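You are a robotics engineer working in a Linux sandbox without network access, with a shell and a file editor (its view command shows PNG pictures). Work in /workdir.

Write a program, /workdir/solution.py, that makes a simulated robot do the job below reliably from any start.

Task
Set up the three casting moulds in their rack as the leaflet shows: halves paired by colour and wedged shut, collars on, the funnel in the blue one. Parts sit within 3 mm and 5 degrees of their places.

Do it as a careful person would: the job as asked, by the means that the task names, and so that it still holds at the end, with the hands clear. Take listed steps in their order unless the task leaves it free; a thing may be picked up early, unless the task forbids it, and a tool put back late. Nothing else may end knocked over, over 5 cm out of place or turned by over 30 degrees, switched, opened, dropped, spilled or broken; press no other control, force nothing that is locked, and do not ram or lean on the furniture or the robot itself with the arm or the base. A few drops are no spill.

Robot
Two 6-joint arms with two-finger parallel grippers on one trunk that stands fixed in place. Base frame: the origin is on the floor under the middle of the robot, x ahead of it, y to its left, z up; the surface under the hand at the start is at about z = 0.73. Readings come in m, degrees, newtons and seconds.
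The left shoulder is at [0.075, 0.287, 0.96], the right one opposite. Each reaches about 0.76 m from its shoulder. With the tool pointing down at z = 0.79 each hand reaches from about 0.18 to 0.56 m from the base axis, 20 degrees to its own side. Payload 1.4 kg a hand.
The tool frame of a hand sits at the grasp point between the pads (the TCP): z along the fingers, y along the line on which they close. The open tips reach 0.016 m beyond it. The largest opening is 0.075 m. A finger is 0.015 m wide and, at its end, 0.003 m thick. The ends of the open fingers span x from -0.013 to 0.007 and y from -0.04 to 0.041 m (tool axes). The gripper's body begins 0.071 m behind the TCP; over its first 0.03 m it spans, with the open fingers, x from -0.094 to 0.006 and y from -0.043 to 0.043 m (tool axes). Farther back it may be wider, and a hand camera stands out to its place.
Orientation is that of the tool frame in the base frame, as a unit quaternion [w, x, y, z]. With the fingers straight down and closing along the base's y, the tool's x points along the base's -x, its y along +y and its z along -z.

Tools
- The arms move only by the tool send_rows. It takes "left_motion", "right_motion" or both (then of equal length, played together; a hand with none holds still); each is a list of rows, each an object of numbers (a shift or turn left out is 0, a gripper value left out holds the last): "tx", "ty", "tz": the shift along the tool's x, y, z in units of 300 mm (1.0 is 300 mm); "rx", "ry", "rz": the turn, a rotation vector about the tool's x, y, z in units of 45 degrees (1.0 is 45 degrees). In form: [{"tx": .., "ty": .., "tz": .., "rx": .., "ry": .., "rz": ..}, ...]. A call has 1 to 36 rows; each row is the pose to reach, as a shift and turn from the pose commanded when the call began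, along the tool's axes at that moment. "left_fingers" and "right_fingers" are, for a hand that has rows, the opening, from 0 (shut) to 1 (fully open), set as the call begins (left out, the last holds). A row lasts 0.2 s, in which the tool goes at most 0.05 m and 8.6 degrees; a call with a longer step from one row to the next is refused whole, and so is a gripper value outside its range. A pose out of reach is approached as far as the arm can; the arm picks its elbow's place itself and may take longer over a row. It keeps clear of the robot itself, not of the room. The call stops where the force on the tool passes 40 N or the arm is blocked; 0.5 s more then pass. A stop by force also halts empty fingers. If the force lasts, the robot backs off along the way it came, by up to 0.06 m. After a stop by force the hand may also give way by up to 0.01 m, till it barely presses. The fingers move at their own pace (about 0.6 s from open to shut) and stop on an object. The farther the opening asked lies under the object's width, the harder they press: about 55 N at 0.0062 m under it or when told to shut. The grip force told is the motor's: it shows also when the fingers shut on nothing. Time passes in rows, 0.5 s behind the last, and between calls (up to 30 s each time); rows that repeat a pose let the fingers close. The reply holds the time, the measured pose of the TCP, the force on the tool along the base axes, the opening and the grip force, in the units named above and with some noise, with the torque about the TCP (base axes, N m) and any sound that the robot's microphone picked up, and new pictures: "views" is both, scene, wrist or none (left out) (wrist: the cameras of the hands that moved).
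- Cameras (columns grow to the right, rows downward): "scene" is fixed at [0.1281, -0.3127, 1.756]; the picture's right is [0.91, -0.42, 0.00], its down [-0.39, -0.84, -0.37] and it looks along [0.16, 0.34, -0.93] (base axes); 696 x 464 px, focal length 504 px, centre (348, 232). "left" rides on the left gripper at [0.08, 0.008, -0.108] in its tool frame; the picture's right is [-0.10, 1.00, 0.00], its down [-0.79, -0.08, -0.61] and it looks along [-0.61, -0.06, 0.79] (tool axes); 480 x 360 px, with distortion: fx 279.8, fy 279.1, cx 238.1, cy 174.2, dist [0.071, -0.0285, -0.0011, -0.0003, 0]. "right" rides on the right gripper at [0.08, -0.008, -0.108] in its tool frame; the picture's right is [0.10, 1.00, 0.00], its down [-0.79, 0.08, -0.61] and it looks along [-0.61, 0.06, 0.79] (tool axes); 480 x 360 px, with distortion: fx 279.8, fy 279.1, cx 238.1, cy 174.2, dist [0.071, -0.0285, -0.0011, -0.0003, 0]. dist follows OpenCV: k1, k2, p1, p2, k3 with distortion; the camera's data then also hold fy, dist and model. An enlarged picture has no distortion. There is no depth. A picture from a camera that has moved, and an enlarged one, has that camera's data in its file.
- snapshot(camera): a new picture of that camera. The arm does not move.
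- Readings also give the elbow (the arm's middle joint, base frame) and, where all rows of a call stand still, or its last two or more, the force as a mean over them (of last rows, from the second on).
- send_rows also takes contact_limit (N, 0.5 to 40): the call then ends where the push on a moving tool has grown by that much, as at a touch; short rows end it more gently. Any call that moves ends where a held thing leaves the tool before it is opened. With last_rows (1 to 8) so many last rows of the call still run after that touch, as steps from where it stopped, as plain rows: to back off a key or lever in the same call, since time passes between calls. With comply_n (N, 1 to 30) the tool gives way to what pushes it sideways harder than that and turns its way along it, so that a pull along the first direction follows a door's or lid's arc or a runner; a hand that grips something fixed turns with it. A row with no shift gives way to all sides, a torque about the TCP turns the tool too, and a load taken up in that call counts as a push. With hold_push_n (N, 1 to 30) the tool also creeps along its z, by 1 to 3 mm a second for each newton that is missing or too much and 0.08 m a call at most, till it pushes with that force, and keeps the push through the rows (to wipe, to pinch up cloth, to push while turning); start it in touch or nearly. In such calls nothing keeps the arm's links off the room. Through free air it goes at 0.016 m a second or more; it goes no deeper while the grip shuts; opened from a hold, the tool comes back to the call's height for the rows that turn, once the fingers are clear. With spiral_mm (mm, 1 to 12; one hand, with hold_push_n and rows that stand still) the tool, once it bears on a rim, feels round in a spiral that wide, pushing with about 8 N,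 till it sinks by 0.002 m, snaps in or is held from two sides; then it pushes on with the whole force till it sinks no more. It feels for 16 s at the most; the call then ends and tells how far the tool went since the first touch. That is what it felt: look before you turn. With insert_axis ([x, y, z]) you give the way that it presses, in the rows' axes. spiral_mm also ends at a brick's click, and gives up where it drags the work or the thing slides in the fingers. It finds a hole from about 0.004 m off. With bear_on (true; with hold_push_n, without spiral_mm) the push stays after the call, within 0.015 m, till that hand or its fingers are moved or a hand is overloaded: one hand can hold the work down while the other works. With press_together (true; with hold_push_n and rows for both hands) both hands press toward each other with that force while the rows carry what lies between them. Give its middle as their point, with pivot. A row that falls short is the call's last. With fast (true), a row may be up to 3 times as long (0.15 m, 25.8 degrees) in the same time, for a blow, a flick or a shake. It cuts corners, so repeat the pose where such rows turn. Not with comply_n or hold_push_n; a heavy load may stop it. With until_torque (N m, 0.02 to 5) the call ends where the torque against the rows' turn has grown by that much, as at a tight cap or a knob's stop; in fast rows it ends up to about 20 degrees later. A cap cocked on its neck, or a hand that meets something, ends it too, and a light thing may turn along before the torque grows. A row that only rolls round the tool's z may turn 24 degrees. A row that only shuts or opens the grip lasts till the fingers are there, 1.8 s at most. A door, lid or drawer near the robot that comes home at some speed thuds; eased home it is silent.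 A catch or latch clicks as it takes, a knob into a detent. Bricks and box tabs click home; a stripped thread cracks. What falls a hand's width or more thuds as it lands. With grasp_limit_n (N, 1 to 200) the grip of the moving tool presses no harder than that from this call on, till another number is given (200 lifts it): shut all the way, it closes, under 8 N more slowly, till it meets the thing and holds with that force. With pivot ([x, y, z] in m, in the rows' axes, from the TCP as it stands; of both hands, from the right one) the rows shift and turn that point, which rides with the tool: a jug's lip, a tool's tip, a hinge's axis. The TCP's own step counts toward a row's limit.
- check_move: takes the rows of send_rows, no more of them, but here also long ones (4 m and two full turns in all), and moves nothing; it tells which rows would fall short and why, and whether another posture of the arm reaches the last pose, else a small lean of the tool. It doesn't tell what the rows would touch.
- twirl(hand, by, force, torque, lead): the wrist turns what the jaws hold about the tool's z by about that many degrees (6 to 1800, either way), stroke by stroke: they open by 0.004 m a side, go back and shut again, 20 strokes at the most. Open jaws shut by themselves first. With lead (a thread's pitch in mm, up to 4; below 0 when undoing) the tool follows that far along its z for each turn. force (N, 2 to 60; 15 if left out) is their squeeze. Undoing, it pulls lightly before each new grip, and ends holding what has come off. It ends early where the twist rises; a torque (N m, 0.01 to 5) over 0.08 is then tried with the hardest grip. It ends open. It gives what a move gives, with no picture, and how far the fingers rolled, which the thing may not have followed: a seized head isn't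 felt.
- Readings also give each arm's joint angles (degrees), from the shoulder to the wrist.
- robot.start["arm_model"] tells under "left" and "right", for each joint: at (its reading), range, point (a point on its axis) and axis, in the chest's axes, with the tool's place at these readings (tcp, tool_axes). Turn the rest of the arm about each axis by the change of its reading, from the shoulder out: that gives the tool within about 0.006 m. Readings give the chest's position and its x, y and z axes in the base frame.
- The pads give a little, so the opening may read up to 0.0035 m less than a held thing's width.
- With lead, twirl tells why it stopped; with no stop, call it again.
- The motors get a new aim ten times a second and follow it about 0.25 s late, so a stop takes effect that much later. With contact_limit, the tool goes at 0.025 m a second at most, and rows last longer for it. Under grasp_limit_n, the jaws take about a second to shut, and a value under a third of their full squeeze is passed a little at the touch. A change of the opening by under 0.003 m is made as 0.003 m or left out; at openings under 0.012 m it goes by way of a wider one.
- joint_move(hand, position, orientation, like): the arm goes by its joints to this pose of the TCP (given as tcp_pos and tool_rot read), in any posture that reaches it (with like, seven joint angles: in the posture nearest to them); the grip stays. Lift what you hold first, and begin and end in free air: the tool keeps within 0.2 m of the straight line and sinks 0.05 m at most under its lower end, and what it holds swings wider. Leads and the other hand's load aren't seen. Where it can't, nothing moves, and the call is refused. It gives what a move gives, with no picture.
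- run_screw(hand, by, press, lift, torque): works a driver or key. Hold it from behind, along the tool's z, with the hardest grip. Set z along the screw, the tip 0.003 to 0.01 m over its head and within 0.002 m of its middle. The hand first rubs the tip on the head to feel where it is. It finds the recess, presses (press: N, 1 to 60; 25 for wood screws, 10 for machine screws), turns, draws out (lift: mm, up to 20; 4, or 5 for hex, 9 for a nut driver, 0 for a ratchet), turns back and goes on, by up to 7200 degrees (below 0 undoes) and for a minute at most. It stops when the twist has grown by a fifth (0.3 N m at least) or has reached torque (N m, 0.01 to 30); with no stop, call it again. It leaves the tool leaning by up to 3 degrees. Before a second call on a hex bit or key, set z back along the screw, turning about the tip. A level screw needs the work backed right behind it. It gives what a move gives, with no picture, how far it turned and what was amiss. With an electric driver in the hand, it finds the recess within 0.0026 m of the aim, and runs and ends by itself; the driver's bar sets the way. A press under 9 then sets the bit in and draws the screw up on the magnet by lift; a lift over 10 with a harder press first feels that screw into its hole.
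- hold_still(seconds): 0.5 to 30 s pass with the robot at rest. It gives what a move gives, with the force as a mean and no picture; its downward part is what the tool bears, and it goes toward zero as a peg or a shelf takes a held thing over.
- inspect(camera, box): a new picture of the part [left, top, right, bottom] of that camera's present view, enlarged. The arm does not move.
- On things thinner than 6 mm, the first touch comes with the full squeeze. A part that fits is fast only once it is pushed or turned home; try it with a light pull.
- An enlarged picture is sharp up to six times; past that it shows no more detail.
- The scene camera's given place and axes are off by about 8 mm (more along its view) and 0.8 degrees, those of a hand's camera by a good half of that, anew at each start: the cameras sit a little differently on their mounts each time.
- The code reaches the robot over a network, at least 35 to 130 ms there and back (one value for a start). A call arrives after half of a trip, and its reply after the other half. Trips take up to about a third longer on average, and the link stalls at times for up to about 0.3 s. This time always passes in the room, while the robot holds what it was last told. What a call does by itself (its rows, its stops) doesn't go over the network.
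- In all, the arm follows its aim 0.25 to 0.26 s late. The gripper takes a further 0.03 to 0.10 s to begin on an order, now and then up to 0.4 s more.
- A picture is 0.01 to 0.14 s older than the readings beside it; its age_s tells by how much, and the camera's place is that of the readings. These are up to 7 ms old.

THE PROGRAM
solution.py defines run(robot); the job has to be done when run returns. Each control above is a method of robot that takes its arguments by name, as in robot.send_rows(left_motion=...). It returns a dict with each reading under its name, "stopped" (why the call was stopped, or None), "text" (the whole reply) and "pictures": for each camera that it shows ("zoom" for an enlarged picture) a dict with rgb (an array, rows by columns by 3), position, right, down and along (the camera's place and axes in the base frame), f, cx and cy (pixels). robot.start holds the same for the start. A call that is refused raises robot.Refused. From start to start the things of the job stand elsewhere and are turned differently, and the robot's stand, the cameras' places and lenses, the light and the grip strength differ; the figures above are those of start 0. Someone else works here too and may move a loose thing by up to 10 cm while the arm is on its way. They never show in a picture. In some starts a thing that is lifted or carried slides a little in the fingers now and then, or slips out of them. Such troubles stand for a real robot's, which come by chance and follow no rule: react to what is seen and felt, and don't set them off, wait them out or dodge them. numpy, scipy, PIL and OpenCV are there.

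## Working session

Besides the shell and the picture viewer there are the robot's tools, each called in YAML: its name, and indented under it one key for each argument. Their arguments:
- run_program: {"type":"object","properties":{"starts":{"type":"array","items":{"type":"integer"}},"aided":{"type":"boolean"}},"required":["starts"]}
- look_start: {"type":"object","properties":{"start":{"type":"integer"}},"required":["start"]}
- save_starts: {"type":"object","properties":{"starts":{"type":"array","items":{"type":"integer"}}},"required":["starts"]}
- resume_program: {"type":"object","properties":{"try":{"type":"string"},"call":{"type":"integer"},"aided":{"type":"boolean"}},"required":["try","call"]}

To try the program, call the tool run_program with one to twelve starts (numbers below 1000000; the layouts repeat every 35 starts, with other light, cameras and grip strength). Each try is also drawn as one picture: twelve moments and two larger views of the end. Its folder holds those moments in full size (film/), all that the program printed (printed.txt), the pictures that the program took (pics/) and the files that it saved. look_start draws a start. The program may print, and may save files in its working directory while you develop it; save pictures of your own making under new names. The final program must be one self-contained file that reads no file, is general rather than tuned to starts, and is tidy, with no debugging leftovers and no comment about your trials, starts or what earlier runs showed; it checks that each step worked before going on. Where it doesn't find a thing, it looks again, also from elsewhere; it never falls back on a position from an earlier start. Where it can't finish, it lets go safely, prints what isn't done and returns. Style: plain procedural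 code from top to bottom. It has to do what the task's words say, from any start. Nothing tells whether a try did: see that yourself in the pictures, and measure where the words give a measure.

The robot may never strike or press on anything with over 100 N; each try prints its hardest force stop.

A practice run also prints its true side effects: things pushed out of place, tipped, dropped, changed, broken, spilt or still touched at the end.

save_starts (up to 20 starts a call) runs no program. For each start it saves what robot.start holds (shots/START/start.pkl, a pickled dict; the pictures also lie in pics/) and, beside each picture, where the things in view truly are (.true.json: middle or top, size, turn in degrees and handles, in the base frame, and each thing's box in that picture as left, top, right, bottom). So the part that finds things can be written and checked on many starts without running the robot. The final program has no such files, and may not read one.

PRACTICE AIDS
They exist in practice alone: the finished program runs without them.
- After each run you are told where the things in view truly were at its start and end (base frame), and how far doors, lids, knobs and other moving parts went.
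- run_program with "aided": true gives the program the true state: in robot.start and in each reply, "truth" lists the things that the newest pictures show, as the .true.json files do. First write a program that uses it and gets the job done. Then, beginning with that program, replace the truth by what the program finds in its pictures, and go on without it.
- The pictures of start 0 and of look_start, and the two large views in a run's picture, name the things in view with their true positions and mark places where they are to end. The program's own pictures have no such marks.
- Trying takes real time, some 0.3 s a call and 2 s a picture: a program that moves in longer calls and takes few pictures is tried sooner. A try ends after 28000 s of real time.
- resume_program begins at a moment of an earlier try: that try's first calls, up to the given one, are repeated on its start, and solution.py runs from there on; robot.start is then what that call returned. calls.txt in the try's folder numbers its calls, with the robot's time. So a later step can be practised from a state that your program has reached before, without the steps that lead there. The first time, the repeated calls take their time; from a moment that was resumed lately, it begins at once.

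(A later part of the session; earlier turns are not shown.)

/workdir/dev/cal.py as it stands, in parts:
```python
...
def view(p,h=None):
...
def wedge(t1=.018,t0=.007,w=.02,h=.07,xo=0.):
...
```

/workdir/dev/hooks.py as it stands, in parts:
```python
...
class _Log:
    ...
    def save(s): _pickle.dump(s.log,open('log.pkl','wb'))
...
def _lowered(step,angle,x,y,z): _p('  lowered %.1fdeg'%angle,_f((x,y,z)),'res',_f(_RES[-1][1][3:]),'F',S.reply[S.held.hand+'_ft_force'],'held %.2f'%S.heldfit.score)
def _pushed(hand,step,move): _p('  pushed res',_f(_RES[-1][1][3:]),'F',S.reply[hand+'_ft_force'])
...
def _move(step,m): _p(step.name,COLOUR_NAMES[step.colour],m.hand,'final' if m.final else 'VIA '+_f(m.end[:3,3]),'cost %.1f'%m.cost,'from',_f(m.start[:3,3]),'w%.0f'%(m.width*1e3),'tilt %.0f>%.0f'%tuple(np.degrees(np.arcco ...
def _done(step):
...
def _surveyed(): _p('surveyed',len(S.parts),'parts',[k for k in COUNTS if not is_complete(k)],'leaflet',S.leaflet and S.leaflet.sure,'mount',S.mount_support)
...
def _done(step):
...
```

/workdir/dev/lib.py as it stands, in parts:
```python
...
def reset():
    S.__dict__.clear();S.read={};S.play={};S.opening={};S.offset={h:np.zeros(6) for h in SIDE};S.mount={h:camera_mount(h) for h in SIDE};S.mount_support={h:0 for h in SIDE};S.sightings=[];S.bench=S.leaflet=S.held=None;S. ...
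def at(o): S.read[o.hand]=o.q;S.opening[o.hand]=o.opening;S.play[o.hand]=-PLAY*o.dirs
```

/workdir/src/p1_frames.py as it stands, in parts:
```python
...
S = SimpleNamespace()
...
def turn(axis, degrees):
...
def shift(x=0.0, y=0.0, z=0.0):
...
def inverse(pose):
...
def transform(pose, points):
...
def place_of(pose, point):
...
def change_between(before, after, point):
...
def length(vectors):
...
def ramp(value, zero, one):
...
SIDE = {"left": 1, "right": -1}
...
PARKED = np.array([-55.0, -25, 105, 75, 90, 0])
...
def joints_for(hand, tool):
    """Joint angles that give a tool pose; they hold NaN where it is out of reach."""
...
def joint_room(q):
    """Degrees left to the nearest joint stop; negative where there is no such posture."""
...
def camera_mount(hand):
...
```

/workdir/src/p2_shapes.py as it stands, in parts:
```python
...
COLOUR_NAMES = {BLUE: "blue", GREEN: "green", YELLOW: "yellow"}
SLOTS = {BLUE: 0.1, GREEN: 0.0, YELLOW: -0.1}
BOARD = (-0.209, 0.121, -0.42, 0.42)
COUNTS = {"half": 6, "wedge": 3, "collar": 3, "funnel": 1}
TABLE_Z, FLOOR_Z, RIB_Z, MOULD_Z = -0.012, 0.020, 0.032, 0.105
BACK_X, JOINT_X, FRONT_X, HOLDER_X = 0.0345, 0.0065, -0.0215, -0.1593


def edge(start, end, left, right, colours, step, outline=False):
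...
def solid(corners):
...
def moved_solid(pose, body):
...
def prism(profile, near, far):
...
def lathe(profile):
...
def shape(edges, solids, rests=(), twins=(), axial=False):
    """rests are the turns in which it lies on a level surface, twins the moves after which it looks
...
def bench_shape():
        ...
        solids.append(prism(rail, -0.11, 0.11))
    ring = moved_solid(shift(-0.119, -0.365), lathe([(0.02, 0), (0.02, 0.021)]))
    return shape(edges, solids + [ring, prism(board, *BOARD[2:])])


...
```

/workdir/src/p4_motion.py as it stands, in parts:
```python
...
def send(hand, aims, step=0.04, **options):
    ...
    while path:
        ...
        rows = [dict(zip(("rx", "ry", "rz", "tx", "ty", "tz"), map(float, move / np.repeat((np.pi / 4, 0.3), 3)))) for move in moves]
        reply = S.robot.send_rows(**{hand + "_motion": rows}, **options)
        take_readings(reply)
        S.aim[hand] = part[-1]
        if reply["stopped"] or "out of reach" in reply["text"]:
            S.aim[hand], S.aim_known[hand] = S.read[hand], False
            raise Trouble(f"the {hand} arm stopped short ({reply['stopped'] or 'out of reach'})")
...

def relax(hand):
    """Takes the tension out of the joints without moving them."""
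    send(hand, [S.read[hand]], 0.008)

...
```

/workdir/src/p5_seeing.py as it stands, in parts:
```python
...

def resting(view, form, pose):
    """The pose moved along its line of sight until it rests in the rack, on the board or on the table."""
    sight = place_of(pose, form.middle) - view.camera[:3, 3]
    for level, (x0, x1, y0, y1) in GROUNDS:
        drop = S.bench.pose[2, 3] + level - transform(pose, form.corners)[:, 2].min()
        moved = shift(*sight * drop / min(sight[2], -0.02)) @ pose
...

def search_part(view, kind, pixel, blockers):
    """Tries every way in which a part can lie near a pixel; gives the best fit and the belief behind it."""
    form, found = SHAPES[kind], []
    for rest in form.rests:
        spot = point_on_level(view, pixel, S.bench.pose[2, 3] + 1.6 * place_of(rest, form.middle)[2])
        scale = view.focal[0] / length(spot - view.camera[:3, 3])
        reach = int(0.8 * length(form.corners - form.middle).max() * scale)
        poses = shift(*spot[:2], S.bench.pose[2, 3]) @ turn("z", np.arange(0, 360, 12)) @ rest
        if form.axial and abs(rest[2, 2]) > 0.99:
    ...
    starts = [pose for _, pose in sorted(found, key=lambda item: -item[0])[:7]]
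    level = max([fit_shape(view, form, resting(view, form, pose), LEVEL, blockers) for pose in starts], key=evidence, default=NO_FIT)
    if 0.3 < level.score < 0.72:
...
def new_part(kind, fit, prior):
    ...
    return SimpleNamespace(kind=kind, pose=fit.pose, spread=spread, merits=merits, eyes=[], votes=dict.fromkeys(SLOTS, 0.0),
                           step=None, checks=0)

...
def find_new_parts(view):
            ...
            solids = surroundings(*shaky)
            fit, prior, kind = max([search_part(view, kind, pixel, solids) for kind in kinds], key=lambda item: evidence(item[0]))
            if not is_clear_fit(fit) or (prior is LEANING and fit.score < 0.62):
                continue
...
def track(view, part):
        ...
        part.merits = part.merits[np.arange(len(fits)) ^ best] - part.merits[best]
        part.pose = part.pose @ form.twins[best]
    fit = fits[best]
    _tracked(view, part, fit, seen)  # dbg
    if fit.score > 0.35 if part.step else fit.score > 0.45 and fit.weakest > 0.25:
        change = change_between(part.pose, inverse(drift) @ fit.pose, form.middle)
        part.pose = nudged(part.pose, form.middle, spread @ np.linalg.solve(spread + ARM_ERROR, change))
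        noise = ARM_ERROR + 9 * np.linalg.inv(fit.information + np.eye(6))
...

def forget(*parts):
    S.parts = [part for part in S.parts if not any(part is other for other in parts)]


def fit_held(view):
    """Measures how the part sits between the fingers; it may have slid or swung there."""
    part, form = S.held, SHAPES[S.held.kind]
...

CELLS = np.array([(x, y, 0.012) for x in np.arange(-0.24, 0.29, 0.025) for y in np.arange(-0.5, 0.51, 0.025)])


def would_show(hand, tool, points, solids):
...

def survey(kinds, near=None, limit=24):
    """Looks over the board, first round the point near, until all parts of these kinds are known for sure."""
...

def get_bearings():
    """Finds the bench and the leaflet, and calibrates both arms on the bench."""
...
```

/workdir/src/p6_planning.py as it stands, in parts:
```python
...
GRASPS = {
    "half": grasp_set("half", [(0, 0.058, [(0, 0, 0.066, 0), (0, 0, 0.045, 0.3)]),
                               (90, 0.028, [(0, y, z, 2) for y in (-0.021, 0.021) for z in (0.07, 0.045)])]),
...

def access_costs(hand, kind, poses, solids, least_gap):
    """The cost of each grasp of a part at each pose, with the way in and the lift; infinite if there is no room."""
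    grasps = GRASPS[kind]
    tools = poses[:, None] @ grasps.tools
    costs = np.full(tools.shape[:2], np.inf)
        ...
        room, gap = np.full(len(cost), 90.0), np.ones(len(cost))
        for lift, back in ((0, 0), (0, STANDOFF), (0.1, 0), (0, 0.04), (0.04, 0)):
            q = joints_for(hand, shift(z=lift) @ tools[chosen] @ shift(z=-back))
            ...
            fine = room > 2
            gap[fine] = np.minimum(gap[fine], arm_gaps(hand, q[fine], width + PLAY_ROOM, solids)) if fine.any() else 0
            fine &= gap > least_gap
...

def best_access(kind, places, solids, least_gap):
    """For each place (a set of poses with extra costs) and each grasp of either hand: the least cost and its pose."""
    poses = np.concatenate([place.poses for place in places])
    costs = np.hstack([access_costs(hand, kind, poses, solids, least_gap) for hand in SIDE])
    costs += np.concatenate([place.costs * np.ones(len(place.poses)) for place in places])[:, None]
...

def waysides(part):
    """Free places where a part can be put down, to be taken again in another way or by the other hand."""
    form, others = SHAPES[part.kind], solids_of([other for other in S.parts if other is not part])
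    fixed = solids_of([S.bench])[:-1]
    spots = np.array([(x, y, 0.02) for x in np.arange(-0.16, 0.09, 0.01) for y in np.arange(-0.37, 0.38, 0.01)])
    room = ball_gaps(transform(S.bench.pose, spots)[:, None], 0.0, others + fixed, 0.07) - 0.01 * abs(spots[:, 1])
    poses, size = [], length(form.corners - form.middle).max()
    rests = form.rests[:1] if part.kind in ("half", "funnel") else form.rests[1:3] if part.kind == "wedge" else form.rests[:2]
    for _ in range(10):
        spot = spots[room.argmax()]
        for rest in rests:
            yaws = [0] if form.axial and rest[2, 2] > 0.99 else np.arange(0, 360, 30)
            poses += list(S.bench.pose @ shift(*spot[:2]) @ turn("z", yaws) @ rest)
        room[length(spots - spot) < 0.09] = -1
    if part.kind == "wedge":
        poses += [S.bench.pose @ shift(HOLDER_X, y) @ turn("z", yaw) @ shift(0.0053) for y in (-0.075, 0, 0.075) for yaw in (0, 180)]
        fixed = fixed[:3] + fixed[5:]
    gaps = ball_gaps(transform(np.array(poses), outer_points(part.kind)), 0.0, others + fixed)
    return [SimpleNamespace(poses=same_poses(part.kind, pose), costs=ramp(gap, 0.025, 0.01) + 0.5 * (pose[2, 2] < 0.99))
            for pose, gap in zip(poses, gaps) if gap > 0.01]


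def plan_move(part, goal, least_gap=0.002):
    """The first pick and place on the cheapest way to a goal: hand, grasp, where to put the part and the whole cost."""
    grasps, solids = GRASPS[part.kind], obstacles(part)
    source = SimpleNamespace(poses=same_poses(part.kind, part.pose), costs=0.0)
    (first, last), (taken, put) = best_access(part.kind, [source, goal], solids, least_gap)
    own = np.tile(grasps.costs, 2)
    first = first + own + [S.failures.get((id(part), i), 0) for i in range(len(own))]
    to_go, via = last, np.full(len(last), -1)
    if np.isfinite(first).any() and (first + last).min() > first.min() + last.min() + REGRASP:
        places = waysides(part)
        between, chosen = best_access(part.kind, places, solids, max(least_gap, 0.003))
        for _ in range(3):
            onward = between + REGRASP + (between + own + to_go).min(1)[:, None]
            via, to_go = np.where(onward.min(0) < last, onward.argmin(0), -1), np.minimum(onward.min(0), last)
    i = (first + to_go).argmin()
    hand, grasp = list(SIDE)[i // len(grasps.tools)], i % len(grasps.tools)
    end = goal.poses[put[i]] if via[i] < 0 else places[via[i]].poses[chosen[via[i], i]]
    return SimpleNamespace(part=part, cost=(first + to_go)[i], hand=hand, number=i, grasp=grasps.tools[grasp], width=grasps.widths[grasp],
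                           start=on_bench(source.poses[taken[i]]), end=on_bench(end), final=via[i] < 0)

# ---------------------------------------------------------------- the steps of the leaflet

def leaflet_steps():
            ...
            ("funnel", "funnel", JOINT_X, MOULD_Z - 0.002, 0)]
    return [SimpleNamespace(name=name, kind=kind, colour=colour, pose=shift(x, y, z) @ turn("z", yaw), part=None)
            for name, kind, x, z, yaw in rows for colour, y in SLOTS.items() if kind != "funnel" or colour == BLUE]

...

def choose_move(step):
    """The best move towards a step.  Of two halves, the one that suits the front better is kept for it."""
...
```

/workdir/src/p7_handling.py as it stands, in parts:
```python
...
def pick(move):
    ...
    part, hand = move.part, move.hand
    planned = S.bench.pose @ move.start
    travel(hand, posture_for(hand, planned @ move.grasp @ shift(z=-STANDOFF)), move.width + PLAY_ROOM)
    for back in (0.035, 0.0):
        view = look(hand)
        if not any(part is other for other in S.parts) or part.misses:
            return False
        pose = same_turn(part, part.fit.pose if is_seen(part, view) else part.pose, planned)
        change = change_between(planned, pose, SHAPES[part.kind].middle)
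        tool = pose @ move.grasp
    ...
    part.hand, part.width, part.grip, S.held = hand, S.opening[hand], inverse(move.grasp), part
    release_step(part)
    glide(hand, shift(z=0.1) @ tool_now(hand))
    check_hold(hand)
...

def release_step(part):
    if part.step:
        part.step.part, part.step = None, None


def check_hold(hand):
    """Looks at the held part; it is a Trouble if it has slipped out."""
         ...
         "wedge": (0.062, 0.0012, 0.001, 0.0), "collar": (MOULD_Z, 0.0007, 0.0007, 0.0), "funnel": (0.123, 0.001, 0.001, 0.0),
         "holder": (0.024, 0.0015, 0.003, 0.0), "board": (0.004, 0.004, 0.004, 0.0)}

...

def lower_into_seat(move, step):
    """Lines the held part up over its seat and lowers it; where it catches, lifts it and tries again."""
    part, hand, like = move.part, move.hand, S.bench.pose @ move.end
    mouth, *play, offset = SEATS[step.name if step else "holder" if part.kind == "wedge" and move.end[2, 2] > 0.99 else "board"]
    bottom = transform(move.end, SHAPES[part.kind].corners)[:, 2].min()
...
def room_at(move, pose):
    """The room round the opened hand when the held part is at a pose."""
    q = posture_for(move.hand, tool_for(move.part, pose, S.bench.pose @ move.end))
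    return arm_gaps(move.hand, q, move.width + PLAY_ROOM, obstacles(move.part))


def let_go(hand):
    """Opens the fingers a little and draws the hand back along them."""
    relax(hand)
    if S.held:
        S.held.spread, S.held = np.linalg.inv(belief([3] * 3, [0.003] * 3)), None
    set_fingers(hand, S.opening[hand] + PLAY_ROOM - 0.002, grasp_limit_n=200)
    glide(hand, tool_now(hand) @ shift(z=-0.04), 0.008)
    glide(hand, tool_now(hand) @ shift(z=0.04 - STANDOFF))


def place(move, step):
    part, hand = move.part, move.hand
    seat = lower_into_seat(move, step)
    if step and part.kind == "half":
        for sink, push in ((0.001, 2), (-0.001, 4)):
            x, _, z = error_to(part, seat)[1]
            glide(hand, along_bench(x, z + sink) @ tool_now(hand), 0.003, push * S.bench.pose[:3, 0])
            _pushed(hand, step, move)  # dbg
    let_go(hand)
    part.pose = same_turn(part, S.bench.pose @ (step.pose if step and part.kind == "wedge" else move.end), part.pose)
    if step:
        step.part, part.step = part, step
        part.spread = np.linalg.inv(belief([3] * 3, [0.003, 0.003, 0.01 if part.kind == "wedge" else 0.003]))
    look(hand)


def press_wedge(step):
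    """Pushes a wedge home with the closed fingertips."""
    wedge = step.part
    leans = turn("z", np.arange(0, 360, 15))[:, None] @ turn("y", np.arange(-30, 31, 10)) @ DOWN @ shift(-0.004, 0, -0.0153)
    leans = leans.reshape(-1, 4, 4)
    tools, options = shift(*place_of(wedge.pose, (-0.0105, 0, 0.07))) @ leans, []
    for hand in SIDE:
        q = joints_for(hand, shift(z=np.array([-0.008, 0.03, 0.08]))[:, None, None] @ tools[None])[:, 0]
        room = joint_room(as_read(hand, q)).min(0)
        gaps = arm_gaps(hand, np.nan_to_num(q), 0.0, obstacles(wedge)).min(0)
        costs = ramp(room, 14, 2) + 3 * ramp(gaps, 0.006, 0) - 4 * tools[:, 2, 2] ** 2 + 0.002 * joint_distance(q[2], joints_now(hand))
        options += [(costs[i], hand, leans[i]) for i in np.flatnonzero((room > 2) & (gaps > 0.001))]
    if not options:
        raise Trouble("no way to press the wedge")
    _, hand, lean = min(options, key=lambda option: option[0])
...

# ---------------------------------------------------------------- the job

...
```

```bash
cd /workdir && python - <<'EOF'
import re
def sub(f,a,b,n=1):
    s=open(f).read();assert s.count(a)>=1,(f,a);open(f,'w').write(s.replace(a,b) if n==0 else s.replace(a,b,n))
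# ring as an annulus
f='src/p2_shapes.py'
sub(f,'''    ring = moved_solid(shift(-0.119, -0.365), lathe([(0.02, 0), (0.02, 0.021)]))
    return shape(edges, solids + [ring, prism(board, *BOARD[2:])])''','''    segment = solid([(r * np.cos(a), r * np.sin(a), z) for r in (0.01, 0.02) for a in np.radians((0, 30, 60)) for z in (0, 0.021)])
    ring = [moved_solid(shift(*RING) @ pose, segment) for pose in turn("z", np.arange(0, 360, 60))]
    return shape(edges, solids + ring + [prism(board, *BOARD[2:])])''')
sub(f,'''BACK_X, JOINT_X, FRONT_X, HOLDER_X = 0.0345, 0.0065, -0.0215, -0.1593
''','''BACK_X, JOINT_X, FRONT_X, HOLDER_X = 0.0345, 0.0065, -0.0215, -0.1593
RING = (-0.119, -0.365, 0.0)
''')
f='src/p4_motion.py'
sub(f,'''        reply = S.robot.send_rows(**{hand + "_motion": rows}, **options)
''','''        try:
            reply = S.robot.send_rows(**{hand + "_motion": rows}, **options)
        except S.robot.Refused as refusal:
            raise Trouble(f"the {hand} arm refused a move ({refusal})") from refusal
''')
f='src/p5_seeing.py'
sub(f,'''def resting(view, form, pose):
    """The pose moved along its line of sight until it rests in the rack, on the board or on the table."""
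    sight = place_of(pose, form.middle) - view.camera[:3, 3]
    for level, (x0, x1, y0, y1) in GROUNDS:
''','''def resting(view, form, pose, grounds=GROUNDS):
    """The pose moved along its line of sight until it rests in the rack, on the board or on the table."""
    sight = place_of(pose, form.middle) - view.camera[:3, 3]
    for level, (x0, x1, y0, y1) in grounds:
''')
sub(f,'''def search_part(view, kind, pixel, blockers):
    """Tries every way in which a part can lie near a pixel; gives the best fit and the belief behind it."""
    form, found = SHAPES[kind], []
    for rest in form.rests:
        spot = point_on_level(view, pixel, S.bench.pose[2, 3] + 1.6 * place_of(rest, form.middle)[2])
''','''def ledges_at(view, pixel):
    """The tops of the rack's walls and of the moulds on which a thing that shows at a pixel may lie."""
    ledges = [(0.07, (BACK_X, 0.056, -0.155, 0.155)), (0.062, (-0.056, -0.0355, -0.155, 0.155))]
    ledges += [(MOULD_Z, (FRONT_X, BACK_X, y - 0.029, y + 0.029)) for colour, y in SLOTS.items() if step_of("back half", colour).part]
    spots = [place_of(inverse(S.bench.pose), point_on_level(view, pixel, S.bench.pose[2, 3] + level + 0.015)) for level, _ in ledges]
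    return [(level, box) for (level, box), spot in zip(ledges, spots) if (abs(spot[:2] - np.mean([box[::2], box[1::2]], 0))
                                                                           < np.subtract(box[1::2], box[::2]) / 2 + 0.02).all()]


def search_part(view, kind, pixel, blockers, grounds):
    """Tries every way in which a part can lie near a pixel; gives the best fit and the belief behind it."""
    form, found = SHAPES[kind], []
    height = S.bench.pose[2, 3] + (0.0 if grounds is GROUNDS else grounds[0][0])
    for rest in form.rests:
        spot = point_on_level(view, pixel, height + 1.6 * place_of(rest, form.middle)[2])
''')
sub(f,'poses = shift(*spot[:2], S.bench.pose[2, 3]) @ turn("z", np.arange(0, 360, 12)) @ rest','poses = shift(*spot[:2], height) @ turn("z", np.arange(0, 360, 12)) @ rest')
sub(f,'fit_shape(view, form, resting(view, form, pose), LEVEL, blockers) for pose in starts]','fit_shape(view, form, resting(view, form, pose, grounds), LEVEL, blockers) for pose in starts]')
sub(f,'''            fit, prior, kind = max([search_part(view, kind, pixel, solids) for kind in kinds], key=lambda item: evidence(item[0]))
''','''            choices = [GROUNDS] + [[ledge] for ledge in ledges_at(view, pixel) if S.upset]
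            fit, prior, kind = max([search_part(view, kind, pixel, solids, grounds) for kind in kinds for grounds in choices],
                                   key=lambda item: evidence(item[0]))
''')
sub(f,'''                           step=None, checks=0)''','''                           step=None, checks=0, penalties=np.zeros(2 * len(GRASPS[kind].tools)))''')
sub(f,'''def forget(*parts):
    S.parts = [part for part in S.parts if not any(part is other for other in parts)]
''','''def forget(*parts):
    """Drops parts that are not where they were; the survey will look round their last places first."""
    S.parts = [part for part in S.parts if not any(part is other for other in parts)]
    for part in parts:
        S.interest += 3 * (length((transform(S.bench.pose, CELLS) - middle_of(part))[:, :2]) < 0.14)
''')
sub(f,'''for y in np.arange(-0.5, 0.51, 0.025)])
''','''for y in np.arange(-0.5, 0.51, 0.025)])
ON_BOARD = (abs(CELLS[:, 1]) < BOARD[3]) & (CELLS[:, 0] > BOARD[0]) & (CELLS[:, 0] < BOARD[1])
''')
s=open(f).read();i=s.index('def survey(');j=s.index('def get_bearings')
s=s[:i]+'''def survey(kinds, limit):
    """Looks over the board and the table until all parts of these kinds are known for sure."""
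    for _ in range(limit):
        missing = [kind for kind in kinds if not is_complete(kind)]
        doubtful = [part for part in S.parts if part.kind in missing and not is_sure(part) and part.checks < 4]
        if not missing:
            S.interest = np.where(ON_BOARD, 0.1, 0.03)
            return
        if doubtful:
            doubtful[0].checks += 1
            look_at_part(doubtful[0])
        else:
            S.interest *= 1 - 0.9 * look_at(transform(S.bench.pose, CELLS), S.interest)


'''+s[j:]
open(f,'w').write(s)

f='src/p6_planning.py'
sub(f,'[(0, 0, 0.066, 0), (0, 0, 0.045, 0.3)]','[(0, 0, 0.066, 0), (-0.005, 0, 0.07, 0.1), (0, 0, 0.045, 0.3)]')
sub(f,'''def access_costs(hand, kind, poses, solids, least_gap):
    """The cost of each grasp of a part at each pose, with the way in and the lift; infinite if there is no room."""
    grasps = GRASPS[kind]
''','''def access_costs(hand, grasps, poses, solids, least_gap):
    """The cost of each grasp of a part at each pose, with the way in and the lift; infinite if there is no room."""
''')
sub(f,'''        for lift, back in ((0, 0), (0, STANDOFF), (0.1, 0), (0, 0.04), (0.04, 0)):''','''        for lift, back, play in ((0, 0, 1), (0, STANDOFF, 1), (0.1, 0, 0), (0, 0, 0), (0, 0.04, 1), (0.04, 0, 0)):''')
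sub(f,'arm_gaps(hand, q[fine], width + PLAY_ROOM, solids))','arm_gaps(hand, q[fine], width + play * PLAY_ROOM, solids))')
sub(f,'''def best_access(kind, places, solids, least_gap):
    """For each place (a set of poses with extra costs) and each grasp of either hand: the least cost and its pose."""''','''def best_access(grasps, places, solids, least_gap, hands=tuple(SIDE)):
    """For each place (a set of poses with extra costs) and each grasp of either hand: the least cost and its pose."""''')
sub(f,'access_costs(hand, kind, poses, solids, least_gap) for hand in SIDE','access_costs(hand, grasps, poses, solids, least_gap) for hand in hands')
s=open(f).read();i=s.index('def waysides(');j=s.index('# ---------------------------------------------------------------- the steps')
s=s[:i]+'''def waysides(part):
    """Free places where a part can be put down, to be taken again in another way or by the other hand."""
    form, others = SHAPES[part.kind], solids_of([other for other in S.parts if other is not part])
    fixed = solids_of([S.bench])[:-1]
    spots = np.array([(x, y, 0.02) for x in np.arange(-0.16, 0.09, 0.01) for y in np.arange(-0.37, 0.38, 0.01)])
    room = ball_gaps(transform(S.bench.pose, spots)[:, None], 0.0, others + fixed, 0.07) - 0.01 * abs(spots[:, 1])
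    alike = [number for number, rest in enumerate(form.rests) if rest[2, :3] @ part.pose[2, :3] > 0.9]
    numbers = {"half": {0, *alike}, "wedge": {1, 2}, "collar": {0, 1, *alike}, "funnel": {1, 2}}[part.kind]
    poses = []
    for _ in range(10):
        spot = spots[room.argmax()]
        for rest in (form.rests[number] for number in sorted(numbers)):
            yaws = [0] if form.axial and abs(rest[2, 2]) > 0.99 else np.arange(0, 360, 30)
            poses += list(S.bench.pose @ shift(*spot[:2]) @ turn("z", yaws) @ rest)
        room[length(spots - spot) < 0.09] = -1
    holders = {"wedge": [shift(HOLDER_X, y) @ turn("z", yaw) @ shift(0.0053) for y in (-0.075, 0, 0.075) for yaw in (0, 180)],
               "funnel": [shift(*RING) @ shift(z=0.001)]}.get(part.kind, [])
    places = []
    for group, solids in ((poses, others + fixed), ([S.bench.pose @ pose for pose in holders], others)):
        gaps = ball_gaps(transform(np.array(group), outer_points(part.kind)), 0.0, solids) if group else []
        places += [SimpleNamespace(poses=same_poses(part.kind, pose), costs=ramp(gap, 0.025, 0.01) + 0.5 * (pose[2, 2] < 0.99))
                   for pose, gap in zip(group, gaps) if gap > 0.01]
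    return places


def plan_move(part, goal, least_gap=0.002, without=None):
    """The first pick and place on the cheapest way to a goal: hand, grasp, where to put the part and the whole cost."""
    grasps, solids = GRASPS[part.kind], obstacles(part, without)
    source = SimpleNamespace(poses=same_poses(part.kind, part.pose), costs=0.0)
    (first, last), (taken, put) = best_access(grasps, [source, goal], solids, least_gap)
    own = np.tile(grasps.costs, 2)
    first = first + own + part.penalties
    to_go, via = last, np.full(len(last), -1)
    if np.isfinite(first).any() and (first + last).min() > first.min() + last.min() + REGRASP:
        places = waysides(part)
        between, chosen = best_access(grasps, places, solids, max(least_gap, 0.003))
        for _ in range(3):
            onward = between + REGRASP + (between + own + to_go).min(1)[:, None]
            via, to_go = np.where(onward.min(0) < last, onward.argmin(0), -1), np.minimum(onward.min(0), last)
    i = (first + to_go).argmin()
    hand, grasp = list(SIDE)[i // len(grasps.tools)], i % len(grasps.tools)
    end = goal.poses[put[i]] if via[i] < 0 else places[via[i]].poses[chosen[via[i], i]]
    return SimpleNamespace(part=part, cost=(first + to_go)[i], hand=hand, number=i, grasp=grasps.tools[grasp], width=grasps.widths[grasp],
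                           start=on_bench(source.poses[taken[i]]), end=on_bench(end), final=via[i] < 0)


def any_wayside(part):
    """A goal that takes a part well away from where it is."""
    places = [place for place in waysides(part) if length(place.poses[0, :3, 3] - part.pose[:3, 3]) > 0.08]
    return SimpleNamespace(poses=np.concatenate([place.poses for place in places]),
                           costs=np.concatenate([np.full(len(place.poses), place.costs + S.random.rand() / 2) for place in places]))


'''+s[j:]
i=s.index('def choose_move(')
s=s[:i]+'''def in_the_seat(step):
    """The loose parts that lie where a step's part has to go in."""
    room = transform(S.bench.pose @ shift(z=np.array([0.005, 0.03])) @ step.pose, outer_points(step.kind)).reshape(-1, 3)
    body = moved_solid(S.bench.pose @ step.pose, solid(SHAPES[step.kind].corners))
    return [part for part in S.parts if not part.step and is_sure(part) and (
        ball_gaps(room, 0.0, solids_of([part])) < -0.001 or overlaps(part, [body]))]


def choose_move(step):
    """The best move towards a step.  Of two halves, the one that suits the front better is kept for it."""
    parts, blockers = candidates(step), in_the_seat(step)
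    if blockers:
        parts = [part for part in parts if len(blockers) == 1 and part is blockers[0]]
    for least_gap in (0.002, 0.0):
        moves = [plan_move(part, goal_of(step), least_gap) for part in parts]
        costs = np.array([move.cost for move in moves])
        if step.name == "back half" and len(parts) == 2:
            costs += [min(plan_move(part, goal_of(step_of("front half", step.colour))).cost, 20) for part in parts[::-1]]
        if np.isfinite(costs).any():
            return moves[costs.argmin()]
        for other in blockers or hindrances(step, parts):
            move = plan_move(other, any_wayside(other), least_gap)
            if np.isfinite(move.cost):
                move.final = False
                return move
    raise Trouble(f"no way to take a {step.kind}" if parts or blockers else f"no {step.kind} found")


def hindrances(step, parts):
    """Yields the loose parts without which one of these could be brought to its place."""
    for part in parts:
        for other in S.parts:
            near = min(length(middle_of(other) - spot) for spot in (middle_of(part), (S.bench.pose @ step.pose)[:3, 3])) < 0.13
            if near and other is not part and not other.step and np.isfinite(plan_move(part, goal_of(step), without=other).cost):
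                yield other
'''
s=s.replace('pose=shift(x, y, z) @ turn("z", yaw), part=None)','pose=shift(x, y, z) @ turn("z", yaw),\n                            part=None, done=False, pressed=False, tries=0, redone=0)')
open(f,'w').write(s)

f='src/p7_handling.py'
sub(f,'''    planned = S.bench.pose @ move.start
''','''    planned = S.bench.pose @ move.start
    part.penalties[max(0, move.number - 1):move.number + 2] += 0.5
''')
sub(f,'''        if not any(part is other for other in S.parts) or part.misses:
            return False
''','''        if not any(part is other for other in S.parts) or part.misses:
            part.eyes = part.eyes[:1]
            return False
''')
sub(f,'''    release_step(part)
    glide''','''    glide''')
sub(f,'''def release_step(part):
    if part.step:
        part.step.part, part.step = None, None


''','')
sub(f,'''def lower_into_seat(move, step):''','''def seat_name(move, step):
    stands = move.end[2, 2] > 0.99
    return step.name if step else "holder" if stands and move.part.kind in ("wedge", "funnel") else "board"


def lower_into_seat(move, step):''')
sub(f,'SEATS[step.name if step else "holder" if part.kind == "wedge" and move.end[2, 2] > 0.99 else "board"]','SEATS[seat_name(move, step)]')
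sub(f,'"holder": (0.024, 0.0015, 0.003, 0.0)','"holder": (0.024, 0.0015, 0.0015, 0.0)')
sub(f,'''    """The room round the opened hand when the held part is at a pose."""
    q = posture_for(move.hand, tool_for(move.part, pose, S.bench.pose @ move.end))
    return arm_gaps(move.hand, q, move.width + PLAY_ROOM, obstacles(move.part))
''','''    """The room round the hand, shut and opened, when the held part is at a pose."""
    q = posture_for(move.hand, tool_for(move.part, pose, S.bench.pose @ move.end))
    return min(arm_gaps(move.hand, q, move.width + play, obstacles(move.part)) for play in (-0.004, PLAY_ROOM))
''')
s=open(f).read();i=s.index('def let_go(');j=s.index('def press_wedge(')
s=s[:i]+'''def let_go(hand):
    """Opens the fingers a little and draws the hand back along them."""
    relax(hand)
    S.held, S.touched = None, S.views
    set_fingers(hand, S.opening[hand] + PLAY_ROOM - 0.002, grasp_limit_n=200)
    glide(hand, tool_now(hand) @ shift(z=-0.04), 0.008)
    back_away(hand, STANDOFF - 0.04)


def back_away(hand, distance):
    """Draws the hand back along its fingers, or else upwards, as far as the arm allows."""
    tool = tool_now(hand)
    for end in [way for part in (1, 0.5) for way in (tool @ shift(z=-distance * part), shift(z=distance * part) @ tool)]:
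        if joint_room(as_read(hand, joints_for(hand, end))) > 1:
            return glide(hand, end)


def place(move, step):
    """Sets the held part down.  A half is pushed against the back on its last way down, a wedge is centred."""
    part, hand = move.part, move.hand
    seat = lower_into_seat(move, step)
    if step and part.kind == "half":
        for sink, push in ((0.001, 2), (-0.001, 4)):
            x, _, z = error_to(part, seat)[1]
            glide(hand, along_bench(x, z + sink) @ tool_now(hand), 0.003, push * S.bench.pose[:3, 0])
            _pushed(hand, step, move)  # dbg
    for _ in range(4 if step and part.kind in ("wedge", "funnel") else 0):
        x, y, _ = error_to(part, seat)[1]
        if np.hypot(x * (part.kind == "funnel"), y) < 0.001:
            break
        glide(hand, shift(*S.bench.pose[:3, :2] @ (x, y)) @ tool_now(hand), 0.003)
        seat = find_seat(move, step)
        _lowered(step, error_to(part, seat)[0], *error_to(part, seat)[1])  # dbg
    part.pose = same_turn(part, S.bench.pose @ (step.pose if step and part.kind == "wedge" else move.end), part.pose)
    part.spread = np.linalg.inv(belief([3] * 3, [0.003, 0.003, 0.01 if step and part.kind == "wedge" else 0.003]))
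    if step:
        step.part, part.step, step.pressed = part, step, False
    pose = part.pose
    try:
        let_go(hand)
    finally:
        part.pose = pose
    look(hand)


'''+s[j:]
i=s.index('# ---------------------------------------------------------------- the job')
s=s[:i]+'''# ---------------------------------------------------------------- checking and mending

# How far a part may be off its place: in x, y and z, and in degrees.
LIMITS = {"back half": (0.004, 0.0025, 0.0035, 4), "front half": (0.0035, 0.0025, 0.0035, 4), "loose wedge": (0.006, 0.0018, 0.04, 5),
          "wedge": (0.003, 0.0025, 0.004, 4), "collar": (0.0025, 0.0025, 0.003, 4), "funnel": (0.0022, 0.0022, 0.0035, 4.5)}


def misplacement(step):
    """A placed part's worst error as a share of its limit."""
    part = step.part
    change = change_between(step.pose, same_turn(part, on_bench(part.pose), step.pose), SHAPES[part.kind].middle)
    limits = LIMITS["loose wedge" if part.kind == "wedge" and not step.pressed else step.name]
    return (np.r_[abs(change[3:]), np.degrees(length(change[:3]))] / limits).max()


def check_step(step):
    """Whether a step's part is seen in its place.  One that is gone, or off and can be taken again, is loose again."""
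    part, sightings = step.part, 0
    for looks in range(5):
        if looks:
            look_at_part(part)
        if part.seen_in > S.touched and not part.misses and part.fit.score > 0.5:
            sightings += 1
            _done(step)  # dbg
            if misplacement(step) < 1 + 0.15 * step.redone:
                return True
            if sightings == 2:
                break
    if sightings and (step.redone == 4 or not np.isfinite(plan_move(part, goal_of(step), 0.0).cost)):
        print(f"{title(step)}: off its place, and left as it is")
        return True
    print(f"{title(step)}: not in its place")
    step.part, part.step, step.redone, S.upset = None, None, step.redone + 1, True
    if not sightings:
        forget(part)
    return False


def put_aside(part):
    """Puts the held part down at a free place, as it sits in the fingers."""
    hand, goal = part.hand, any_wayside(part)
    grasp = SimpleNamespace(tools=inverse(part.grip)[None], widths=np.array([part.width]))
    cost, number = (item[0, 0] for item in best_access(grasp, [goal], obstacles(part), 0.001, [hand]))
    if not np.isfinite(cost):
        raise Trouble(f"no free place for the {part.kind}")
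    place(SimpleNamespace(part=part, hand=hand, width=part.width, end=on_bench(goal.poses[number])), None)


def free_hands():
    """After a trouble: puts down what is still held, takes the hands out of the things and doubts what was done."""
    S.upset, S.touched = True, S.views
    for step in S.steps:
        step.done = False
    for attempt in range(4):
        try:
            take_readings(S.robot.hold_still(seconds=1.0))
            if S.held and S.opening[S.held.hand] < 0.004:
                forget(S.held)
                S.held = None
            for hand in SIDE:
                near = obstacles(held_by(hand)) + [moved_solid(S.bench.pose, LOOSE_ZONE)]
                if held_by(hand) and attempt < 3:
                    if ball_gaps(transform(S.held.pose, outer_points(S.held.kind)), 0.0, near) < 0.01:
                        glide(hand, shift(z=0.06) @ tool_now(hand), 0.01)
                    put_aside(S.held)
                elif held_by(hand) or arm_gaps(hand, joints_now(hand), S.opening[hand], near) < 0.005:
                    let_go(hand)
            return
        except Trouble as trouble:
            print(trouble)


# ---------------------------------------------------------------- the job

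def title(step):
    return f"{step.name} of the {COLOUR_NAMES[step.colour]} mould"


def start_state(robot):
    S.__dict__.update(robot=robot, random=np.random.RandomState(0), table=0.73, read={}, play={}, opening={},
                      offset={hand: np.zeros(6) for hand in SIDE}, mount={hand: camera_mount(hand) for hand in SIDE},
                      mount_support=dict.fromkeys(SIDE, 0.0), aim_known=dict.fromkeys(SIDE, False), finger_mask={}, last_view={},
                      views=0, touched=0, upset=False, sightings=[], bench=None, leaflet=None, held=None, parts=[],
                      interest=np.where(ON_BOARD, 1.0, 0.3), steps=leaflet_steps())
    take_readings(robot.start)
    S.aim = dict(S.read)


def next_step():
    """The first step that is open, leaving out a mould on which an earlier step has failed for good."""
    failed = [step.colour for step in S.steps if not step.done and step.tries > 12]
    return next((step for step in S.steps if not step.done and step.colour not in failed), None)


def is_covered(step):
    """Halves that are wedged shut stay where they are, and the wedge's check speaks for them."""
    return step.kind == "half" and step_of("wedge", step.colour).part and step_of("wedge", step.colour).pressed


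def work_on(step):
    """One go at a step: brings its part there if need be, and checks it."""
    if step.part is None:
        step.tries += 1
        survey(COUNTS, 8)
        if not candidates(step):
            survey([step.kind], 16)
        move = choose_move(step)
        _move(step, move)  # dbg
        if not pick(move):
            return back_away(move.hand, 0.06)
        place(move, step if move.final else None)
    if step.part and step.kind == "wedge" and not step.pressed and check_step(step):
        step.tries += 1
        press_wedge(step)
    step.done = bool(step.part and (is_covered(step) or check_step(step)))


def run(robot):
    start_state(robot)
    try:
        get_bearings()
        survey(COUNTS, 24)
        _surveyed()  # dbg
        for last_check in (False, True):
            if last_check:
                S.touched = S.views
                for step in S.steps:
                    step.done = False
            while step := next_step():
                try:
                    work_on(step)
                except Trouble as trouble:
                    print(f"{title(step)}: {trouble}")
                    step.tries += step.part is not None
                    free_hands()
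        for hand in SIDE:
            travel(hand, PARKED)
    except Trouble as trouble:
        print(trouble)
    undone = [title(step) for step in S.steps if not step.done]
    print("Not done: " + ", ".join(undone) if undone else "All three moulds are set up.")
'''
s=s.replace('''    relax(hand)
    glide(hand, shift(*spot + (0, 0, 0.02)) @ lean, 0.008)''','''    step.pressed, S.touched = True, S.views
    wedge.spread = np.linalg.inv(belief([3] * 3, [0.003, 0.003, 0.01]))
    relax(hand)
    glide(hand, shift(*spot + (0, 0, 0.02)) @ lean, 0.008)''')
s=s.replace('''    part.pose = same_turn(part, S.bench.pose @ (step.pose if step and part.kind == "wedge" else move.end), part.pose)
    part.spread''','''    relax(hand)
    part.pose = same_turn(part, S.bench.pose @ (step.pose if step and part.kind == "wedge" else move.end), part.pose)
    part.spread''')
s=s.replace('''    pose = part.pose
    try:
        let_go(hand)
    finally:
        part.pose = pose
    look(hand)''','''    let_go(hand)
    look(hand)''')
s=s.replace('''    """Opens the fingers a little and draws the hand back along them."""
    relax(hand)
''','''    """Opens the fingers a little and draws the hand back along them."""
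''')
open(f,'w').write(s)
EOF
cat > dev/main.py <<'EOF'

_run=run
def run(robot):
    import traceback,builtins
    global print
    R=_Log(robot);out=open('dbg.txt','w');short=[]
    def print(*a):
        builtins.print(*a,file=out,flush=True)
        if not str(a[0]).startswith('['): short.append(' '.join(map(str,a))[:110])
    try: _run(R)
    except Exception: print(traceback.format_exc());short.append(traceback.format_exc()[-300:])
    finally:
        R.save();_pickle.dump(_STATES,open('states.pkl','wb'));_pickle.dump(_RES,open('res.pkl','wb'));print('cpu %.0f views %d'%(_time.process_time(),S.views))
        builtins.print('\n'.join(short[-3:]))
EOF
sed -i 's/S.failures={};/S.interest=np.where(ON_BOARD,1.,.3);S.upset=False;S.touched=0;/' dev/lib.py
./build.sh dev/main.py && cat tmp/p1.py && time python tmp/p1.py 0 2 2>&1 | tail -34
```

```text
exec(open('dev/lib.py').read())
for s in map(int,sys.argv[1:]):
    reset();th=_true_things(truth_of(s));B=[t for t in th if t.kind=='bench']
    S.bench=B[0];L=[t for t in th if t.kind=='leaflet'];S.leaflet=L[0] if L else None
    for t in th:
        if t.kind in COUNTS and t.tilt<5:
            t.step=None;t.eyes=[0,0];t.merits=np.zeros(1);t.checks=0;t.votes={c:100.*(c==t.colour) for c in SLOTS};S.parts.append(t)
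    t0=time.time();msg=''
    for step in S.steps:
        for k in range(4):
            try: m=choose_move(step)
            except Trouble as e: msg+=' '+('none' if 'found' in str(e) else 'FAIL');break
            msg+=' %s%s%.1f'%(m.hand[0].upper() if m.final else m.hand[0],'' if m.final else '>',m.cost)
            m.part.pose=S.bench.pose@m.end
            if m.final:
                if step.kind=='wedge': msg+='(%.0f)'%((m.end[2,3]-step.pose[2,3])*1e3)
                m.part.pose=S.bench.pose@step.pose;m.part.step=step;step.part=m.part;break
    print(s,len(S.parts),msg,'t%.0f'%(time.time()-t0))
Traceback (most recent call last):
  File "/workdir/tmp/p1.py", line 11, in <module>
    try: m=choose_move(step)
           ~~~~~~~~~~~^^^^^^
  File "/workdir/src/p6_planning.py", line 166, in choose_move
    moves = [plan_move(part, goal_of(step), least_gap) for part in parts]
             ~~~~~~~~~^^^^^^^^^^^^^^^^^^^^^^^^^^^^^^^^
  File "/workdir/src/p6_planning.py", line 97, in plan_move
    first = first + own + part.penalties
                          ^^^^^^^^^^^^^^
AttributeError: 'types.SimpleNamespace' object has no attribute 'penalties'
real	0m0.603s
user	0m0.572s
sys	0m0.103s
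```

```bash
cd /workdir && sed -i 's/t.step=None;/t.step=None;t.penalties=np.zeros(2*len(GRASPS[t.kind].tools));/' tmp/p1.py && time python tmp/p1.py 0 2 3 5 7 9 2>&1 | tail -34
```

```text
0 13  L0.4 R0.2 R0.1 L1.1 l>3.9 L0.9 L1.2 L2.0(28) L2.6(28) R2.3(28) L1.3 L1.4 R1.3 R0.6 t2
2 13  L0.0 L0.1 L0.4 R0.9 R1.2 R0.9 L2.0(28) L2.6(28) R2.3(28) L1.3 L1.3 R1.3 R0.9 t2
3 13  L0.4 L1.6 R0.4 L1.2 L0.9 l>4.0 L0.9 L1.9(28) L1.9(28) l>6.8 L2.2(28) L1.3 L1.3 L1.5 L0.2 t3
5 13  L0.0 L1.4 L0.1 r>3.9 L0.9 L1.2 R0.9 L1.9(28) L2.2(28) R2.6(28) L1.3 L1.3 R1.3 L1.1 t4
7 13  r>3.9 L0.0 L0.0 L0.3 L0.9 R0.9 R0.9 L1.9(28) L2.0(28) L2.6(28) L1.3 L1.3 L1.4 L1.1 t2
9 13  L0.0 L1.1 L0.1 r>3.9 L0.9 R0.9 L1.3 L1.9(28) L2.2(28) R2.6(28) L1.3 L1.3 R1.3 L0.6 t2
real	0m15.947s
user	0m19.896s
sys	0m0.316s
```

run_program:
  starts: [0,2]
  aided: true

```text
start 0: the program ran to its end; ended at 1264 s after 615 calls; force stops 0; side effects: none; picture: runs/015_start0/film.png
truly, at the start (base frame, m): blue-striped mould half middle [0.438, 0.233, 0.784], turned 79.0 degrees; blue-striped mould half middle [0.276, -0.083, 0.784], turned -89.0 degrees; wooden wedge middle [0.206, 0.105, 0.777], turned -90.0 degrees; pouring collar middle [0.25, 0.244, 0.755], turned -77.0 degrees; green-striped mould half middle [0.392, 0.352, 0.784], turned -159.0 degrees; green-striped mould half middle [0.403, -0.271, 0.784], turned -42.0 degrees; wooden wedge middle [0.206, 0.03, 0.777], turned -90.0 degrees; pouring collar middle [0.258, 0.167, 0.755], turned 140.0 degrees; yellow-striped mould half middle [0.277, 0.398, 0.784], turned 41.0 degrees; yellow-striped mould half middle [0.324, -0.21, 0.784], turned -27.0 degrees; wooden wedge middle [0.206, -0.045, 0.777], turned -90.0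 degrees; pouring collar middle [0.25, -0.256, 0.755], turned -115.0 degrees; slip funnel middle [0.352, -0.36, 0.772], turned 59.0 degrees; casting rack middle [0.369, 0.03, 0.777], turned -90.0 degrees; casting mould board middle [0.325, 0.03, 0.748], turned -90.0 degrees; casting mould leaflet middle [0.643, 0.004, 0.863], turned -81.0 degrees
truly, at the end (base frame, m): blue-striped mould half middle [0.364, 0.13, 0.804], turned 90.0 degrees; blue-striped mould half middle [0.389, 0.13, 0.804], turned -90.0 degrees; wooden wedge middle [0.289, 0.081, 0.762], turned 1.0 degrees; pouring collar middle [0.25, 0.244, 0.755], turned -77.0 degrees; green-striped mould half middle [0.362, 0.03, 0.804], turned 91.0 degrees; green-striped mould half middle [0.387, 0.03, 0.804], turned -89.0 degrees; wooden wedge middle [0.339, 0.131, 0.799], turned -90.0 degrees; pouring collar middle [0.258, 0.168, 0.755], turned 140.0 degrees; yellow-striped mould half middle [0.361, -0.07, 0.804], turned 89.0 degrees; yellow-striped mould half middle [0.387, -0.07, 0.804], turned -90.0 degrees; wooden wedge middle [0.206, -0.045, 0.777], turned -90.0 degrees; pouring collar middle [0.25, -0.256, 0.755], turned -115.0 degrees; slip funnel middle [0.352, -0.36, 0.772], turned 59.0 degrees; casting rack middle [0.37, 0.03, 0.777], turned -90.0 degrees; casting mould board middle [0.325, 0.03, 0.748], turned -90.0 degrees; casting mould leaflet middle [0.643, 0.004, 0.863], turned -81.0 degrees
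no clear way for the left arm
Not done: back half of the blue mould, back half of the green mould, back half of the yellow mould, front half
cpu 436 views 203

start 2: the program ran to its end; ended at 751 s after 489 calls; force stops 0; side effects: none; picture: runs/015_start2/film.png
truly, at the start (base frame, m): blue-striped mould half middle [0.32, 0.414, 0.784], turned -42.0 degrees; blue-striped mould half middle [0.475, -0.252, 0.784], turned 85.0 degrees; wooden wedge middle [0.206, 0.105, 0.777], turned -90.0 degrees; pouring collar middle [0.262, 0.291, 0.755], turned -111.0 degrees; green-striped mould half middle [0.402, 0.358, 0.784], turned -133.0 degrees; green-striped mould half middle [0.376, -0.163, 0.784], turned -158.0 degrees; wooden wedge middle [0.206, 0.03, 0.777], turned -90.0 degrees; pouring collar middle [0.246, 0.174, 0.755], turned 162.0 degrees; yellow-striped mould half middle [0.353, 0.273, 0.784], turned -111.0 degrees; yellow-striped mould half middle [0.327, -0.353, 0.784], turned 38.0 degrees; wooden wedge middle [0.206, -0.045, 0.777], turned -90.0 degrees; pouring collar middle [0.292, -0.2, 0.755], turned 124.0 degrees; slip funnel middle [0.25, -0.335, 0.773], turned -90.0 degrees; casting rack middle [0.369, 0.03, 0.777], turned -90.0 degrees; casting mould board middle [0.325, 0.03, 0.748], turned -90.0 degrees; casting mould leaflet middle [0.612, 0.105, 0.863], turned -92.0 degrees
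truly, at the end (base frame, m): blue-striped mould half middle [0.388, 0.131, 0.804], turned -90.0 degrees; blue-striped mould half middle [0.363, 0.131, 0.804], turned 90.0 degrees; wooden wedge middle [0.338, 0.131, 0.801], turned -90.0 degrees; pouring collar middle [0.376, 0.131, 0.852], turned 9.0 degrees; green-striped mould half middle [0.388, 0.031, 0.804], turned -90.0 degrees; green-striped mould half middle [0.363, 0.03, 0.804], turned 90.0 degrees; wooden wedge middle [0.338, 0.03, 0.8], turned -90.0 degrees; pouring collar middle [0.375, 0.03, 0.852], turned 156.0 degrees; yellow-striped mould half middle [0.388, -0.069, 0.804], turned -90.0 degrees; yellow-striped mould half middle [0.363, -0.069, 0.804], turned 90.0 degrees; wooden wedge middle [0.338, -0.07, 0.8], turned -90.0 degrees; pouring collar middle [0.376, -0.069, 0.852], turned 109.0 degrees; slip funnel middle [0.376, 0.13, 0.875], turned 11.0 degrees
wedge of the yellow mould: off its place, and left as it is
All three moulds are set up.
cpu 116 views 161
```

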